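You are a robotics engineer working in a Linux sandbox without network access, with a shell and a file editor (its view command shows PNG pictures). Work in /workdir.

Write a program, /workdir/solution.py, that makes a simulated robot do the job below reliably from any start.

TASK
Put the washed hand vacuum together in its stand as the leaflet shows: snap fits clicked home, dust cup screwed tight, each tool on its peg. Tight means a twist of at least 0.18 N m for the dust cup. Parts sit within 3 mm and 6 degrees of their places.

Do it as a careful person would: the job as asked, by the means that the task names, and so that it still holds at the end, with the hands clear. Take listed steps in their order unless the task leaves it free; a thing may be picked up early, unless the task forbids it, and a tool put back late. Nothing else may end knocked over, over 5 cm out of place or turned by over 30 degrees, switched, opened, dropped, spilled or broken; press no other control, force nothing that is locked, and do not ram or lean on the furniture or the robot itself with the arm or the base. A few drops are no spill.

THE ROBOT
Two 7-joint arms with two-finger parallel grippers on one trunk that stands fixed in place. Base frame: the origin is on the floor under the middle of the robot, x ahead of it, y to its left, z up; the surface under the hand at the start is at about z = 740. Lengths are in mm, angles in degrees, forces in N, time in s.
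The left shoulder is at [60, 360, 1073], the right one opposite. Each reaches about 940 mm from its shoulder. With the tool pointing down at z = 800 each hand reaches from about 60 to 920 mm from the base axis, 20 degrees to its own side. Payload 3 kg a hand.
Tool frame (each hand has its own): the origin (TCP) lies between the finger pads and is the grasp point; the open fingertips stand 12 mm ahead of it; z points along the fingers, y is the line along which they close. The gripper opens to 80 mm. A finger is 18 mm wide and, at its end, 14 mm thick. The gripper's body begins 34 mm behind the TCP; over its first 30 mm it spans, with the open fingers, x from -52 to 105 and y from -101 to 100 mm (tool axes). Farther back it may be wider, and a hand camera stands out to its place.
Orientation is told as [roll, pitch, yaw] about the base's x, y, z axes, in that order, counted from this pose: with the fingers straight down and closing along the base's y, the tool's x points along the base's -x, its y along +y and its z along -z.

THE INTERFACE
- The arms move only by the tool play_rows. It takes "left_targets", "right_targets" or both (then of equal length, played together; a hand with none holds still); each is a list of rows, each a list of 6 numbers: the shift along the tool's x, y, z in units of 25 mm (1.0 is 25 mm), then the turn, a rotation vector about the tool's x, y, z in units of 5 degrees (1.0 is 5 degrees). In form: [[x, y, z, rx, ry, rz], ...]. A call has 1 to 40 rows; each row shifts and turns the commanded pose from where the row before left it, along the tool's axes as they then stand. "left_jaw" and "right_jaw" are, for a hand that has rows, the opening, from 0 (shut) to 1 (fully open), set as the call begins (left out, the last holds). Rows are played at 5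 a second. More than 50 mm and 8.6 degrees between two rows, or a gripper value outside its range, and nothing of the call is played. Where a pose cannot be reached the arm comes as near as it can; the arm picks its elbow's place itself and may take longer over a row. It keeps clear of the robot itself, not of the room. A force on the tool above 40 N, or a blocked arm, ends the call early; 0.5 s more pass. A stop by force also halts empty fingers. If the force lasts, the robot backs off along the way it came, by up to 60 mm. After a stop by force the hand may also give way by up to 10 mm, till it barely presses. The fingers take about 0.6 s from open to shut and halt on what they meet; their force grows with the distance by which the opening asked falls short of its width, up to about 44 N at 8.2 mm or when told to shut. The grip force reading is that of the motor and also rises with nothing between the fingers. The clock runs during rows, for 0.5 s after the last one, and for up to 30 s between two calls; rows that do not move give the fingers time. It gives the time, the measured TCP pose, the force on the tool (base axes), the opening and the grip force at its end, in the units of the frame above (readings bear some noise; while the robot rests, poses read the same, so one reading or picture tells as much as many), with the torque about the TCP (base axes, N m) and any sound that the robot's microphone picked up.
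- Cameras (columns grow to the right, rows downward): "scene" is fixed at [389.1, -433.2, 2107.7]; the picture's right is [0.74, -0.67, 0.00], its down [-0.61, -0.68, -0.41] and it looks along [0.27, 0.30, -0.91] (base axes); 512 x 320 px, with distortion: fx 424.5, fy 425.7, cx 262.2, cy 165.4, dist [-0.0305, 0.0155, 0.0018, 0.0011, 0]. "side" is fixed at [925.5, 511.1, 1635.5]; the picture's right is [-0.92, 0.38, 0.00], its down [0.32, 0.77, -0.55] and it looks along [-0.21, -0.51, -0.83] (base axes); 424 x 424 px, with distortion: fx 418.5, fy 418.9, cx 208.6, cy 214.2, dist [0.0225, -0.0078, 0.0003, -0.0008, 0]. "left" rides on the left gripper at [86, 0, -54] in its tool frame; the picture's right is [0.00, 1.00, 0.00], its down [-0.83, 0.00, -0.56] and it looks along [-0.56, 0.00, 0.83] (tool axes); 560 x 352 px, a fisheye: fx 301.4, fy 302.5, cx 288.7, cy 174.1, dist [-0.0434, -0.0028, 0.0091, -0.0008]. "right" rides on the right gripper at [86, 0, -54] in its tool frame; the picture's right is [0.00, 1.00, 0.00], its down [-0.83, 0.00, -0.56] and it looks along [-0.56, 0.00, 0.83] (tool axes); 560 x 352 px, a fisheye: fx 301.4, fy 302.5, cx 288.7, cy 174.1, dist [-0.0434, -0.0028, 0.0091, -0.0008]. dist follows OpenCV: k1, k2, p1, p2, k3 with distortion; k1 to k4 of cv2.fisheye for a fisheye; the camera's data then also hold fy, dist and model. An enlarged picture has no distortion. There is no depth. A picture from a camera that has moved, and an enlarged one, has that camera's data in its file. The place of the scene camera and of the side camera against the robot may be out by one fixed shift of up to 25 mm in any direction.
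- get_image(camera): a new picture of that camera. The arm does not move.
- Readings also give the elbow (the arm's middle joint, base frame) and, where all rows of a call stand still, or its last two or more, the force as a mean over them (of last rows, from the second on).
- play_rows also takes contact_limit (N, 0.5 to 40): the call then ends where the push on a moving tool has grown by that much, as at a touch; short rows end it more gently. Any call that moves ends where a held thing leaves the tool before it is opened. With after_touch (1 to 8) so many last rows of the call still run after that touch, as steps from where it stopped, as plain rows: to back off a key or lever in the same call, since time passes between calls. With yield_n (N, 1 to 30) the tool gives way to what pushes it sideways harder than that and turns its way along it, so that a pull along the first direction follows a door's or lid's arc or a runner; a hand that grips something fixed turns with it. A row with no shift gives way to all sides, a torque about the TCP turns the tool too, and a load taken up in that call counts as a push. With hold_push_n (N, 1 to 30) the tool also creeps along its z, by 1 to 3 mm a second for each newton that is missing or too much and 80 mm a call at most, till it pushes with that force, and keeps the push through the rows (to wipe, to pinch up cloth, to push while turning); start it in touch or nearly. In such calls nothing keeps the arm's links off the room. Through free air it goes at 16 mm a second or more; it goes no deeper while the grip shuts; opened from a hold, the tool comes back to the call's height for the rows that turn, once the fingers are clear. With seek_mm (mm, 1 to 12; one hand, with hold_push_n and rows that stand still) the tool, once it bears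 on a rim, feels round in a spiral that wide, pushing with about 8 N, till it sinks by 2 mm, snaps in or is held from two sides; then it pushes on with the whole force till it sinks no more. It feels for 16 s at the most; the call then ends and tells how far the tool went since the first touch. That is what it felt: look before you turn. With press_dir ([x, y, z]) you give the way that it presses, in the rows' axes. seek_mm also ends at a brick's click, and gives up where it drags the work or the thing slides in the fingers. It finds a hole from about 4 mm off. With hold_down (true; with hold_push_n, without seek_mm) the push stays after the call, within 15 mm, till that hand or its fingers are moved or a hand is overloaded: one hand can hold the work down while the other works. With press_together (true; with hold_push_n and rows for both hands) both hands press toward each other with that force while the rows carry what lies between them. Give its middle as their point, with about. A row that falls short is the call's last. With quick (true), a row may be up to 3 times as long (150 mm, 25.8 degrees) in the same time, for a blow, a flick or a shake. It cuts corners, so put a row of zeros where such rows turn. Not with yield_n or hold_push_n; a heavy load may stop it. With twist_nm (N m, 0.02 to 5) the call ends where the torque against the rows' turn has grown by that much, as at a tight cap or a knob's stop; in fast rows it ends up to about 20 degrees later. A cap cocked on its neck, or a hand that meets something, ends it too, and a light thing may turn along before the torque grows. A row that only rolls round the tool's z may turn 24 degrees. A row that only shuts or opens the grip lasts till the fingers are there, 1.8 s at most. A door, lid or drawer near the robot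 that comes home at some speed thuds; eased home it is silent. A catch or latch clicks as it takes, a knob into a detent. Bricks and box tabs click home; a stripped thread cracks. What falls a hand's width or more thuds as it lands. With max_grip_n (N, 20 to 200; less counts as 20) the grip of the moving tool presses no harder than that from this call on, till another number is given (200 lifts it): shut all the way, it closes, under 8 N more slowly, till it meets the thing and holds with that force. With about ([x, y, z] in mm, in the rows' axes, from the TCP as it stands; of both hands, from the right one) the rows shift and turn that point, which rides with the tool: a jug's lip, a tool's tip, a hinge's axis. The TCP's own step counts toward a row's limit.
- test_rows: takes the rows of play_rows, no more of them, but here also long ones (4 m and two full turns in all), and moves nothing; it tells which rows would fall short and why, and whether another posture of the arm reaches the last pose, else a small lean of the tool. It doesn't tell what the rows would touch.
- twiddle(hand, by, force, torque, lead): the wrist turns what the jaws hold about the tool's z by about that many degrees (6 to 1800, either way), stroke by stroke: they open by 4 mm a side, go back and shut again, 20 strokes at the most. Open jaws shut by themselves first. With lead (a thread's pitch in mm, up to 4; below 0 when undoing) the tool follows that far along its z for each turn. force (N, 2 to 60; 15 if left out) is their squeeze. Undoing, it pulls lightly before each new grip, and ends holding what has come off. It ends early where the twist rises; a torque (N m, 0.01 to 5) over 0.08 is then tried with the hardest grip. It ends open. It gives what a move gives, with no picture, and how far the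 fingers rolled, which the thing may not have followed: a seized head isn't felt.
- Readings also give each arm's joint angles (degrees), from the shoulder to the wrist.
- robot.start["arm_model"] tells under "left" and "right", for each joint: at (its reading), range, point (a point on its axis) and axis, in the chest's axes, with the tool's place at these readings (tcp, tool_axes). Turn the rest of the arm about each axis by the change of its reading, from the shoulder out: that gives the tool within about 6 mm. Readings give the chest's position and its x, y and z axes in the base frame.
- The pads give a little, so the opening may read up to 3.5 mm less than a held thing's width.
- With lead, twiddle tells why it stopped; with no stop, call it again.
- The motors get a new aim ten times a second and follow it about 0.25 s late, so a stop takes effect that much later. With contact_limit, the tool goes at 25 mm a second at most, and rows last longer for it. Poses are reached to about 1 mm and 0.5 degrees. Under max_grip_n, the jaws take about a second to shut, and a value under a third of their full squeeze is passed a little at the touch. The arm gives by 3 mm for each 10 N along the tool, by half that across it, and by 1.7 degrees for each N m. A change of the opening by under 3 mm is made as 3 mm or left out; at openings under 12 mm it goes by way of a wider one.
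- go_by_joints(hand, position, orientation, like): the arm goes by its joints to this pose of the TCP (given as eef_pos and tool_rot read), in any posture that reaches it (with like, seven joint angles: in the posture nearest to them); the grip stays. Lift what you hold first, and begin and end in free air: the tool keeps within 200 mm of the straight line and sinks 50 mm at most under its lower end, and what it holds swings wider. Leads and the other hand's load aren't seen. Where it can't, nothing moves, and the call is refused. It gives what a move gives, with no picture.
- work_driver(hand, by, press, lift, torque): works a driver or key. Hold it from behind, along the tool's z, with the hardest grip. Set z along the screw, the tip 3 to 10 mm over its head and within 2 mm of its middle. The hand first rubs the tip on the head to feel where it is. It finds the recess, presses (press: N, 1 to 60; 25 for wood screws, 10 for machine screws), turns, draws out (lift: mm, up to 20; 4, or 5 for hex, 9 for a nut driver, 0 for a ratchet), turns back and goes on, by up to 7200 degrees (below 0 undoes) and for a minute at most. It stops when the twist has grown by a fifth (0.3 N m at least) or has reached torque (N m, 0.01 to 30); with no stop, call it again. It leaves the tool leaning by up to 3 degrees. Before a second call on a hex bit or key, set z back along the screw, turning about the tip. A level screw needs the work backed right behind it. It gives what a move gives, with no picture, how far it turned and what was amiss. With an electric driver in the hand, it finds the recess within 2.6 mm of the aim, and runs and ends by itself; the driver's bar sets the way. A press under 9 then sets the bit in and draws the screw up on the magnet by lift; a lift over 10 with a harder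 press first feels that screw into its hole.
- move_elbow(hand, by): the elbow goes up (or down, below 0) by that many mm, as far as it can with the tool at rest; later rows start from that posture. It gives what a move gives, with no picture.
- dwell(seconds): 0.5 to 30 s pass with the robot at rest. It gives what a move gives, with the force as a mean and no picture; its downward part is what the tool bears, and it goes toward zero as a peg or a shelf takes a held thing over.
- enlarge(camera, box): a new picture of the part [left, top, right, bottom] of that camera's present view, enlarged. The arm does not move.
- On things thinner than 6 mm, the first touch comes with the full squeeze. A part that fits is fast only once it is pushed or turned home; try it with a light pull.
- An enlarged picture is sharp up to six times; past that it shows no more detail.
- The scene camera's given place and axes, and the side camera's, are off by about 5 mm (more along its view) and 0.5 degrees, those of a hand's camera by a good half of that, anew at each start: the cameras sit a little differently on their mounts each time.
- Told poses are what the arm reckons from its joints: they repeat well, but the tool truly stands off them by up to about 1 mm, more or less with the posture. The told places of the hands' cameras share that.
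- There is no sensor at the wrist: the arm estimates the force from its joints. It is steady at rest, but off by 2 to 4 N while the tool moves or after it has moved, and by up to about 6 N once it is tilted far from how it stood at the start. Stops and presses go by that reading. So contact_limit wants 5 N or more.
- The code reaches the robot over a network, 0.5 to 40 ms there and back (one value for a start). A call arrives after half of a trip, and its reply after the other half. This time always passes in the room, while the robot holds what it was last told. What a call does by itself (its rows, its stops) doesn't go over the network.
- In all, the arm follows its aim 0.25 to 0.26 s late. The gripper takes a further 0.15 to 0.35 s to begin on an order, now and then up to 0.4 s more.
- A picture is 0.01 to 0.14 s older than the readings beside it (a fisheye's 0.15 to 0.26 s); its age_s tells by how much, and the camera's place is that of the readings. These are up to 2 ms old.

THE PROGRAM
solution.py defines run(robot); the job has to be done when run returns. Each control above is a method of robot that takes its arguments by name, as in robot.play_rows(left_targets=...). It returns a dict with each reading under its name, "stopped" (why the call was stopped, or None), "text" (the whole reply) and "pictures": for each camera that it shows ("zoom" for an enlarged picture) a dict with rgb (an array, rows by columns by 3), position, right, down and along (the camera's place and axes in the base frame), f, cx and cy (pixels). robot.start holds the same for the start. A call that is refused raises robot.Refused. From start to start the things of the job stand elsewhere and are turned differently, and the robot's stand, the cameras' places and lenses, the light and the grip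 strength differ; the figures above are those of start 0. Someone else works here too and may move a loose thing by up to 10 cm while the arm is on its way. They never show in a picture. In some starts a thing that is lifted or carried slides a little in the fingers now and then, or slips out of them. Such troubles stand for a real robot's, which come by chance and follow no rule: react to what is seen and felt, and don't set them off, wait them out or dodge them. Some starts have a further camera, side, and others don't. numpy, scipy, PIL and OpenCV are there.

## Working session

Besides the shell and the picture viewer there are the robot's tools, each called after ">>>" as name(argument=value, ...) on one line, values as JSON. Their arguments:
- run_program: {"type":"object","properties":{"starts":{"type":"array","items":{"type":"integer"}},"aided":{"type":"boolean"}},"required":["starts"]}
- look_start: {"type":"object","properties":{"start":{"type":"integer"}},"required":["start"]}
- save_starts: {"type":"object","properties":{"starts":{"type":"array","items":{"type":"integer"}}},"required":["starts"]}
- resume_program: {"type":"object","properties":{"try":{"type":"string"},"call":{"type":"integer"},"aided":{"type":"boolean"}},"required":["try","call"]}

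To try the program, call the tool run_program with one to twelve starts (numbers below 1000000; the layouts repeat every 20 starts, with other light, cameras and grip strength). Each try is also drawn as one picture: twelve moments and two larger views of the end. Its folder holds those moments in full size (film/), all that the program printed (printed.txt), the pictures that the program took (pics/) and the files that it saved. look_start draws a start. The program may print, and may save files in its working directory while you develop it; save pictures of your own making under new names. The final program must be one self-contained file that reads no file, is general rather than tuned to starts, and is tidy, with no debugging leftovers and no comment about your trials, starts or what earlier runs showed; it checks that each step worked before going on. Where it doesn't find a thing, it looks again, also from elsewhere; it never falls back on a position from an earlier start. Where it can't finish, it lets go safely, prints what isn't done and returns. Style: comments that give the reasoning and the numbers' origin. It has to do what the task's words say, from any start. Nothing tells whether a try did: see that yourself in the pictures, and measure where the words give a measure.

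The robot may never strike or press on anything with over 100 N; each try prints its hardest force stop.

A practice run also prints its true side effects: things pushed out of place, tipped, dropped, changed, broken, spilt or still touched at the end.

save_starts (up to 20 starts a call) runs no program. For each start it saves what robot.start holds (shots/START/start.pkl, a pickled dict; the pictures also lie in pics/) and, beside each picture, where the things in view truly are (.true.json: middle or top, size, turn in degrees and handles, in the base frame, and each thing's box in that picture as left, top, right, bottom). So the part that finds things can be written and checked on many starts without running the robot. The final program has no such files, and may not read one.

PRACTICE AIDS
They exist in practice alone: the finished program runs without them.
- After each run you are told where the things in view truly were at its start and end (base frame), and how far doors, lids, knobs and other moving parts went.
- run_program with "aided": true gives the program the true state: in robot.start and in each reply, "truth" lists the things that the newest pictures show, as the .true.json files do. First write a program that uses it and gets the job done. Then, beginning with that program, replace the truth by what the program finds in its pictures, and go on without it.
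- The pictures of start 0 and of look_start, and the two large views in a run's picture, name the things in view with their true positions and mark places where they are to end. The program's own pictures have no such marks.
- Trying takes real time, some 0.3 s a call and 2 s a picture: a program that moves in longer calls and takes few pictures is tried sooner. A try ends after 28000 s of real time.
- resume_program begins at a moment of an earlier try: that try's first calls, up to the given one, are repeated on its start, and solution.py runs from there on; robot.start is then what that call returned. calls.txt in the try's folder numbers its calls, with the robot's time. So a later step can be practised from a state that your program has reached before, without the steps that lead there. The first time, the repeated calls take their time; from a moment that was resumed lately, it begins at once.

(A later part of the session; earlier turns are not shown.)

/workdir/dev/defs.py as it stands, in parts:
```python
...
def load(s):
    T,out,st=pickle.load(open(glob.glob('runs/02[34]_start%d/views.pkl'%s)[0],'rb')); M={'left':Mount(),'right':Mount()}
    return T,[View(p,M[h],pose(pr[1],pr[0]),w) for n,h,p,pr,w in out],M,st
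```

View /workdir/v/a.png

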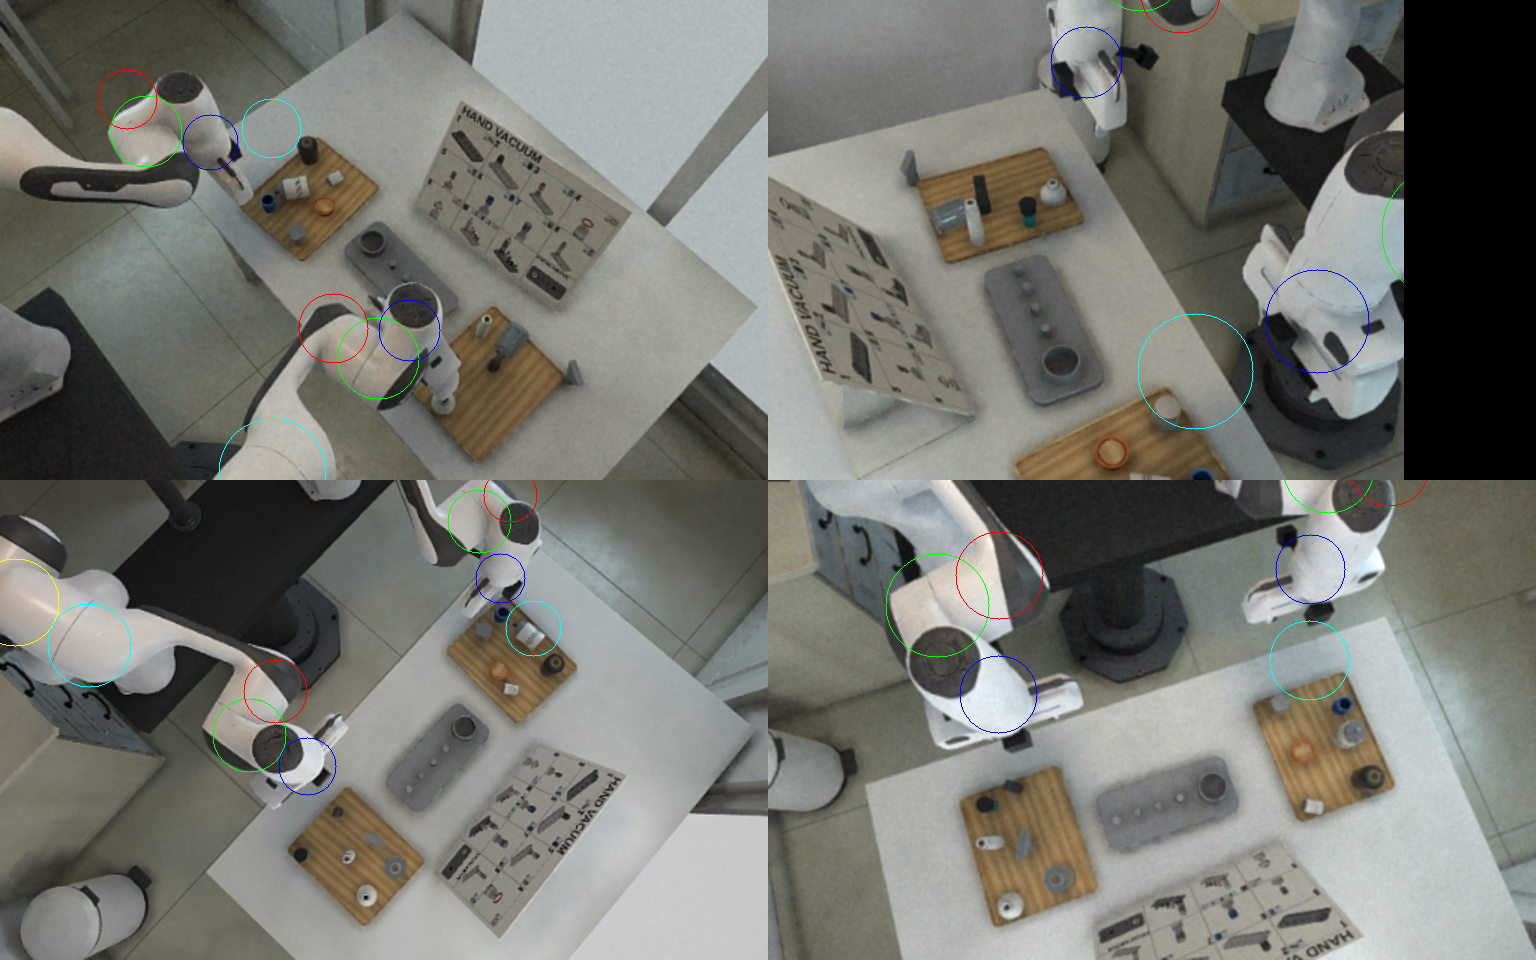

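```bash
cd /workdir; python - <<'E'
import pickle,numpy as np
T,out=pickle.load(open('runs/008_start9/views.pkl','rb'))
print({(np.asarray(o[2]['rgb']).shape,round(o[2]['f'])) for o in out}); print({k:v for k,v in out[0][2].items() if k!='rgb'})
E
sed -n 1,12p runs/020_start9/calls.txt | cut -c1-200; for r in 019 020 021; do echo == $r; tail -22 runs/${r}_start9/printed.txt | cut -c1-190; done
```

```text
{((560, 560, 3), 890), ((560, 560, 3), 2089), ((560, 560, 3), 1796), ((560, 560, 3), 1613), ((560, 560, 3), 731), ((560, 560, 3), 1216), ((560, 560, 3), 1335), ((560, 560, 3), 981), ((560, 560, 3), 1042), ((560, 560, 3), 688), ((560, 560, 3), 1530), ((560, 560, 3), 1841), ((560, 560, 3), 2018), ((560, 560, 3), 822), ((352, 560, 3), 301), ((560, 560, 3), 1374), ((560, 560, 3), 1685), ((560, 560, 3), 1264), ((560, 560, 3), 1990), ((560, 560, 3), 2045), ((560, 560, 3), 1993), ((560, 560, 3), 1093), ((560, 560, 3), 1871), ((560, 560, 3), 2002), ((560, 560, 3), 922), ((560, 560, 3), 1999), ((560, 560, 3), 1410), ((560, 560, 3), 1773), ((560, 560, 3), 879), ((560, 560, 3), 1056), ((560, 560, 3), 1120), ((560, 560, 3), 1367), ((560, 560, 3), 1007), ((560, 560, 3), 1724), ((560, 560, 3), 1544), ((560, 560, 3), 717), ((560, 560, 3), 1736), ((560, 560, 3), 906), ((560, 560, 3), 1388), ((560, 560, 3), 863), ((560, 560, 3), 683), ((560, 560, 3), 2062), ((560, 560, 3), 872), ((560, 560, 3), 1952), ((560, 560, 3), 1049), ((560, 560, 3), 1116), ((560, 560, 3), 1424), ((560, 560, 3), 1601)}
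{'position': array([561.8, -70.1, 993.2]), 'right': array([-2.e-03,  1.e+00, -9.e-04]), 'down': array([0.8271, 0.0022, 0.562 ]), 'along': array([ 5.620e-01,  3.000e-04, -8.271e-01]), 'f': 301.4, 'cx': 288.7, 'cy': 174.1, 'fy': 302.5, 'dist': array([-0.0434, -0.0028,  0.0091, -0.0008]), 'model': 'fisheye', 'age_s': 0.177}
1 1.1 s play_rows
2 1.9 s play_rows
3 3.3 s play_rows
4 5.0 s play_rows
5 6.4 s play_rows
6 8.1 s play_rows
7 9.6 s play_rows
8 11.5 s play_rows
9 11.5 s get_image
10 13.5 s play_rows
11 15.2 s play_rows
12 16.5 s play_rows
== 019
shut 295.0 [677.9, -35.2, 933.5] 100.0 F [1.3, 0.2, 0.0] Tz -0.08 cup -87.0 882.0 motor -95.0 [678.0, -35.0, 859.0] None []
turn 296.6 [679.6, -33.9, 933.1] 70.3 F [-6.0, -2.9, 27.0] Tz -0.12 cup -117.0 881.0 motor -95.0 [679.0, -35.0, 859.0] None []
turn 298.1 [680.2, -34.0, 932.7] 40.3 F [-5.1, -1.6, 28.0] Tz -0.13 cup -147.0 881.0 motor -96.0 [679.0, -34.0, 859.0] None []
turn 299.6 [680.4, -34.2, 932.0] 10.1 F [-3.8, -4.1, 29.2] Tz 0.02 cup -177.0 881.0 motor -96.0 [679.0, -34.0, 859.0] None ['heard: pop']
turn 301.2 [680.7, -34.9, 931.4] -19.9 F [-4.5, -1.3, 28.1] Tz -0.04 cup 153.0 880.0 motor -96.0 [679.0, -34.0, 859.0] None []
turn 302.7 [680.2, -34.6, 930.9] -49.9 F [-4.1, -3.5, 26.4] Tz -0.07 cup 123.0 880.0 motor -96.0 [679.0, -34.0, 859.0] None []
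turn 304.3 [680.0, -34.8, 930.2] -79.8 F [-5.4, -1.6, 27.6] Tz -0.05 cup 93.0 880.0 motor -97.0 [679.0, -34.0, 859.0] None ['heard: snap']
shut 311.1 [678.6, -34.0, 919.4] 100.3 F [-2.6, 0.7, 9.8] Tz -0.09 cup -120.0 882.0 motor -96.0 [679.0, -35.0, 859.0] None []
turn 312.7 [679.8, -33.3, 918.8] 70.6 F [-3.8, -2.3, 29.0] Tz -0.09 cup -150.0 881.0 motor -96.0 [679.0, -35.0, 859.0] None []
turn 314.2 [680.3, -33.6, 918.5] 40.3 F [-4.7, -1.8, 28.3] Tz 0.0 cup 180.0 881.0 motor -96.0 [679.0, -35.0, 859.0] None []
turn 315.8 [680.3, -34.8, 918.1] 10.3 F [-3.2, -4.0, 28.5] Tz -0.09 cup 150.0 881.0 motor -97.0 [679.0, -35.0, 859.0] None []
turn 317.3 [680.5, -35.3, 917.8] -19.5 F [-4.7, -3.7, 28.2] Tz 0.03 cup 120.0 880.0 motor -97.0 [679.0, -35.0, 859.0] None []
turn 318.9 [679.5, -36.1, 917.4] -49.5 F [-3.7, -3.4, 27.6] Tz -0.1 cup 90.0 880.0 motor -97.0 [678.0, -35.0, 859.0] None []
turn 320.4 [679.1, -35.7, 917.1] -79.4 F [-6.1, -6.1, 28.3] Tz -0.06 cup 60.0 880.0 motor -97.0 [679.0, -34.0, 859.0] None []
shut 327.6 [679.3, -33.2, 919.5] 100.0 F [-5.5, -1.7, 29.1] Tz -0.04 cup -123.0 881.0 motor -96.0 [679.0, -34.0, 859.0] None []
turn 329.1 [680.1, -33.6, 919.0] 70.4 F [-4.5, -1.3, 27.4] Tz -0.03 cup -152.0 881.0 motor -96.0 [679.0, -35.0, 859.0] None []
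turn 330.7 [680.4, -33.8, 918.6] 40.0 F [-4.9, -2.4, 29.0] Tz -0.08 cup 177.0 881.0 motor -96.0 [679.0, -34.0, 859.0] None []
turn 332.2 [680.2, -34.8, 918.1] 10.1 F [-3.3, -4.0, 28.7] Tz -0.15 cup 147.0 880.0 motor -96.0 [679.0, -35.0, 859.0] None []
turn 333.8 [680.1, -35.5, 917.7] -20.0 F [-4.7, -4.4, 27.5] Tz -0.03 cup 117.0 880.0 motor -96.0 [679.0, -35.0, 859.0] None []
turn 335.3 [679.5, -35.7, 917.6] -49.7 F [-4.2, -4.1, 28.3] Tz 0.03 cup 87.0 880.0 motor -96.0 [679.0, -34.0, 859.0] None ['heard: snap']
turn 336.9 [679.2, -35.5, 917.3] -79.9 F [-6.7, -5.5, 27.0] Tz -0.06 cup 57.0 879.0 motor -96.0 [679.0, -34.0, 859.0] None []
== 020
turn [677.8, -35.4, 934.5] 10.4 F [-1.1, -0.9, 21.7] Tz -0.09 cup -177.0 881.0 mot -95.0  []
turn [678.2, -36.0, 934.3] -19.5 F [-1.2, 0.3, 23.5] Tz -0.13 cup 153.0 880.0 mot -95.0  []
turn [677.8, -35.5, 933.9] -49.6 F [-0.7, -0.8, 25.1] Tz -0.07 cup 123.0 880.0 mot -96.0  []
turn [677.7, -35.6, 933.6] -79.5 F [-0.9, 1.3, 24.1] Tz -0.01 cup 93.0 880.0 mot -96.0  []
shut [678.4, -35.7, 935.6] 100.0 F [-1.1, -0.1, -0.2] Tz -0.15 cup 93.0 880.0 mot -96.0  []
cmd [676.85 -36.6  920.56]
press [678.4, -34.9, 935.6] 100.0 F [-2.7, -1.7, 24.2] Tz -0.13 cup 93.0 880.0 mot -96.0  []
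turn [678.0, -35.6, 935.2] 70.2 F [-1.1, 0.0, 22.0] Tz -0.15 cup 63.0 880.0 mot -96.0  []
turn [678.4, -35.4, 934.8] 40.5 F [-3.2, -2.1, 23.2] Tz 0.02 cup 34.0 879.0 mot -96.0  []
turn [678.5, -35.5, 934.6] 10.3 F [-0.5, -0.3, 22.2] Tz -0.11 cup 3.0 879.0 mot -96.0  []
turn [678.2, -35.8, 934.2] -19.6 F [-1.3, -0.4, 23.2] Tz 0.0 cup -27.0 879.0 mot -96.0  []
turn [678.2, -35.3, 933.8] -49.5 F [0.1, -1.4, 23.1] Tz 0.04 cup -57.0 878.0 mot -96.0  []
turn [678.3, -35.2, 933.4] -79.6 F [-1.6, -0.1, 20.8] Tz 0.0 cup -87.0 878.0 mot -96.0  []
shut [678.2, -35.5, 935.9] 100.2 F [-0.8, -0.6, -1.2] Tz -0.1 cup -87.0 878.0 mot -96.0  []
cmd [677.05 -36.5  920.8 ]
press [678.3, -35.2, 935.7] 100.2 F [-2.7, -1.7, 23.5] Tz -0.01 cup -87.0 878.0 mot -96.0  []
turn [678.1, -35.1, 935.6] 70.4 F [-2.2, 0.9, 22.1] Tz 0.04 cup -117.0 878.0 mot -121.0  []
turn [678.0, -34.7, 935.5] 40.2 F [-2.3, -1.5, 23.9] Tz 0.03 cup -147.0 878.0 mot -151.0  []
turn [678.2, -34.7, 935.4] 10.3 F [-2.1, -0.9, 23.6] Tz -0.05 cup -177.0 878.0 mot 179.0  []
turn [678.5, -35.5, 935.7] -19.8 F [-1.4, -0.8, 24.9] Tz 0.13 cup 153.0 878.0 mot 149.0  []
turn [677.7, -35.4, 935.4] -49.7 F [-1.2, -0.5, 27.6] Tz 0.09 cup 123.0 878.0 mot 119.0  []
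turn [677.7, -35.1, 935.4] -79.6 F [-1.8, 0.4, 27.6] Tz 0.04 cup 94.0 878.0 mot 90.0  []
== 021
turn 69 [677.5, -35.1, 936.1] 70.7 F [-4.8, 1.3, -0.3] Tz 0.98 -0.45 cup -123.0 878.0 mot -122.0  []
turn 66 [678.0, -34.4, 935.8] 67.8 F [-3.9, 1.2, -0.4] Tz 0.99 -0.46 cup -126.0 878.0 mot -125.0  []
turn 63 [677.6, -34.0, 935.9] 64.6 F [-4.3, 0.6, -0.6] Tz 0.9 -0.41 cup -129.0 878.0 mot -128.0  []
turn 60 [677.5, -33.9, 935.9] 61.7 F [-5.2, 1.3, -0.8] Tz 0.85 -0.39 cup -132.0 878.0 mot -131.0  []
turn 57 [677.0, -33.9, 935.9] 58.4 F [-6.6, 2.8, 0.4] Tz 0.78 -0.4 cup -135.0 878.0 mot -134.0  []
turn 54 [676.7, -33.5, 936.0] 55.7 F [-6.8, 1.4, 0.0] Tz 0.85 -0.4 cup -136.0 878.0 mot -135.0  []
turn 51 [676.5, -33.6, 936.0] 52.6 F [-6.9, 1.0, 1.0] Tz 0.92 -0.33 cup -136.0 878.0 mot -135.0  []
turn 48 [675.9, -33.9, 936.1] 49.7 F [-7.4, 0.6, 0.6] Tz 0.83 -0.33 cup -136.0 878.0 mot -135.0  []
turn 45 [676.2, -33.6, 936.1] 46.3 F [-7.4, 1.9, -0.2] Tz 0.78 -0.29 cup -136.0 878.0 mot -135.0  []
turn 42 [676.1, -33.1, 936.1] 43.4 F [-7.4, 1.2, 1.0] Tz 0.73 -0.27 cup -137.0 878.0 mot -135.0  []
turn 39 [675.8, -33.0, 936.1] 40.2 F [-8.2, 1.1, 0.6] Tz 0.62 -0.17 cup -136.0 878.0 mot -134.0  []
turn 36 [676.3, -33.1, 936.1] 37.2 F [-6.0, 2.6, -0.5] Tz 0.48 -0.04 cup -136.0 878.0 mot -134.0  []
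turn 33 [676.1, -33.5, 936.2] 33.9 F [-8.0, 2.1, -1.4] Tz 0.44 0.04 cup -136.0 878.0 mot -134.0  []
turn 30 [676.2, -33.2, 936.3] 30.7 F [-8.7, 1.8, 0.5] Tz 0.32 0.09 cup -136.0 878.0 mot -134.0  []
turn 27 [676.0, -33.2, 936.2] 28.3 F [-5.5, 1.7, 0.5] Tz 0.74 -0.22 cup -137.0 878.0 mot -134.0  []
turn 24 [676.2, -32.9, 936.2] 26.2 F [-5.4, 1.3, 1.9] Tz 0.97 -0.48 cup -137.0 878.0 mot -135.0  []
turn 21 [675.8, -33.1, 936.3] 23.3 F [-8.1, 0.8, 0.6] Tz 1.08 -0.58 cup -138.0 878.0 mot -135.0  []
turn 18 [675.7, -32.9, 936.4] 19.8 F [-9.1, 1.4, 1.9] Tz 1.01 -0.56 cup -138.0 878.0 mot -135.0  []
turn 15 [675.6, -33.1, 936.4] 16.7 F [-10.1, 0.4, 0.1] Tz 0.87 -0.38 cup -139.0 878.0 mot -136.0  []
turn 12 [675.4, -32.7, 936.5] 13.7 F [-9.0, 1.4, 0.2] Tz 0.89 -0.48 cup -140.0 877.0 mot -137.0  []
turn 9 [675.2, -32.6, 936.7] 10.9 F [-10.2, 1.4, 2.2] Tz 1.03 -0.48 cup -140.0 877.0 mot -138.0  []
turn 6 [674.5, -32.3, 936.9] 7.2 F [-12.2, 1.5, 3.8] Tz 0.63 -0.29 cup -140.0 877.0 mot -137.0  []
```

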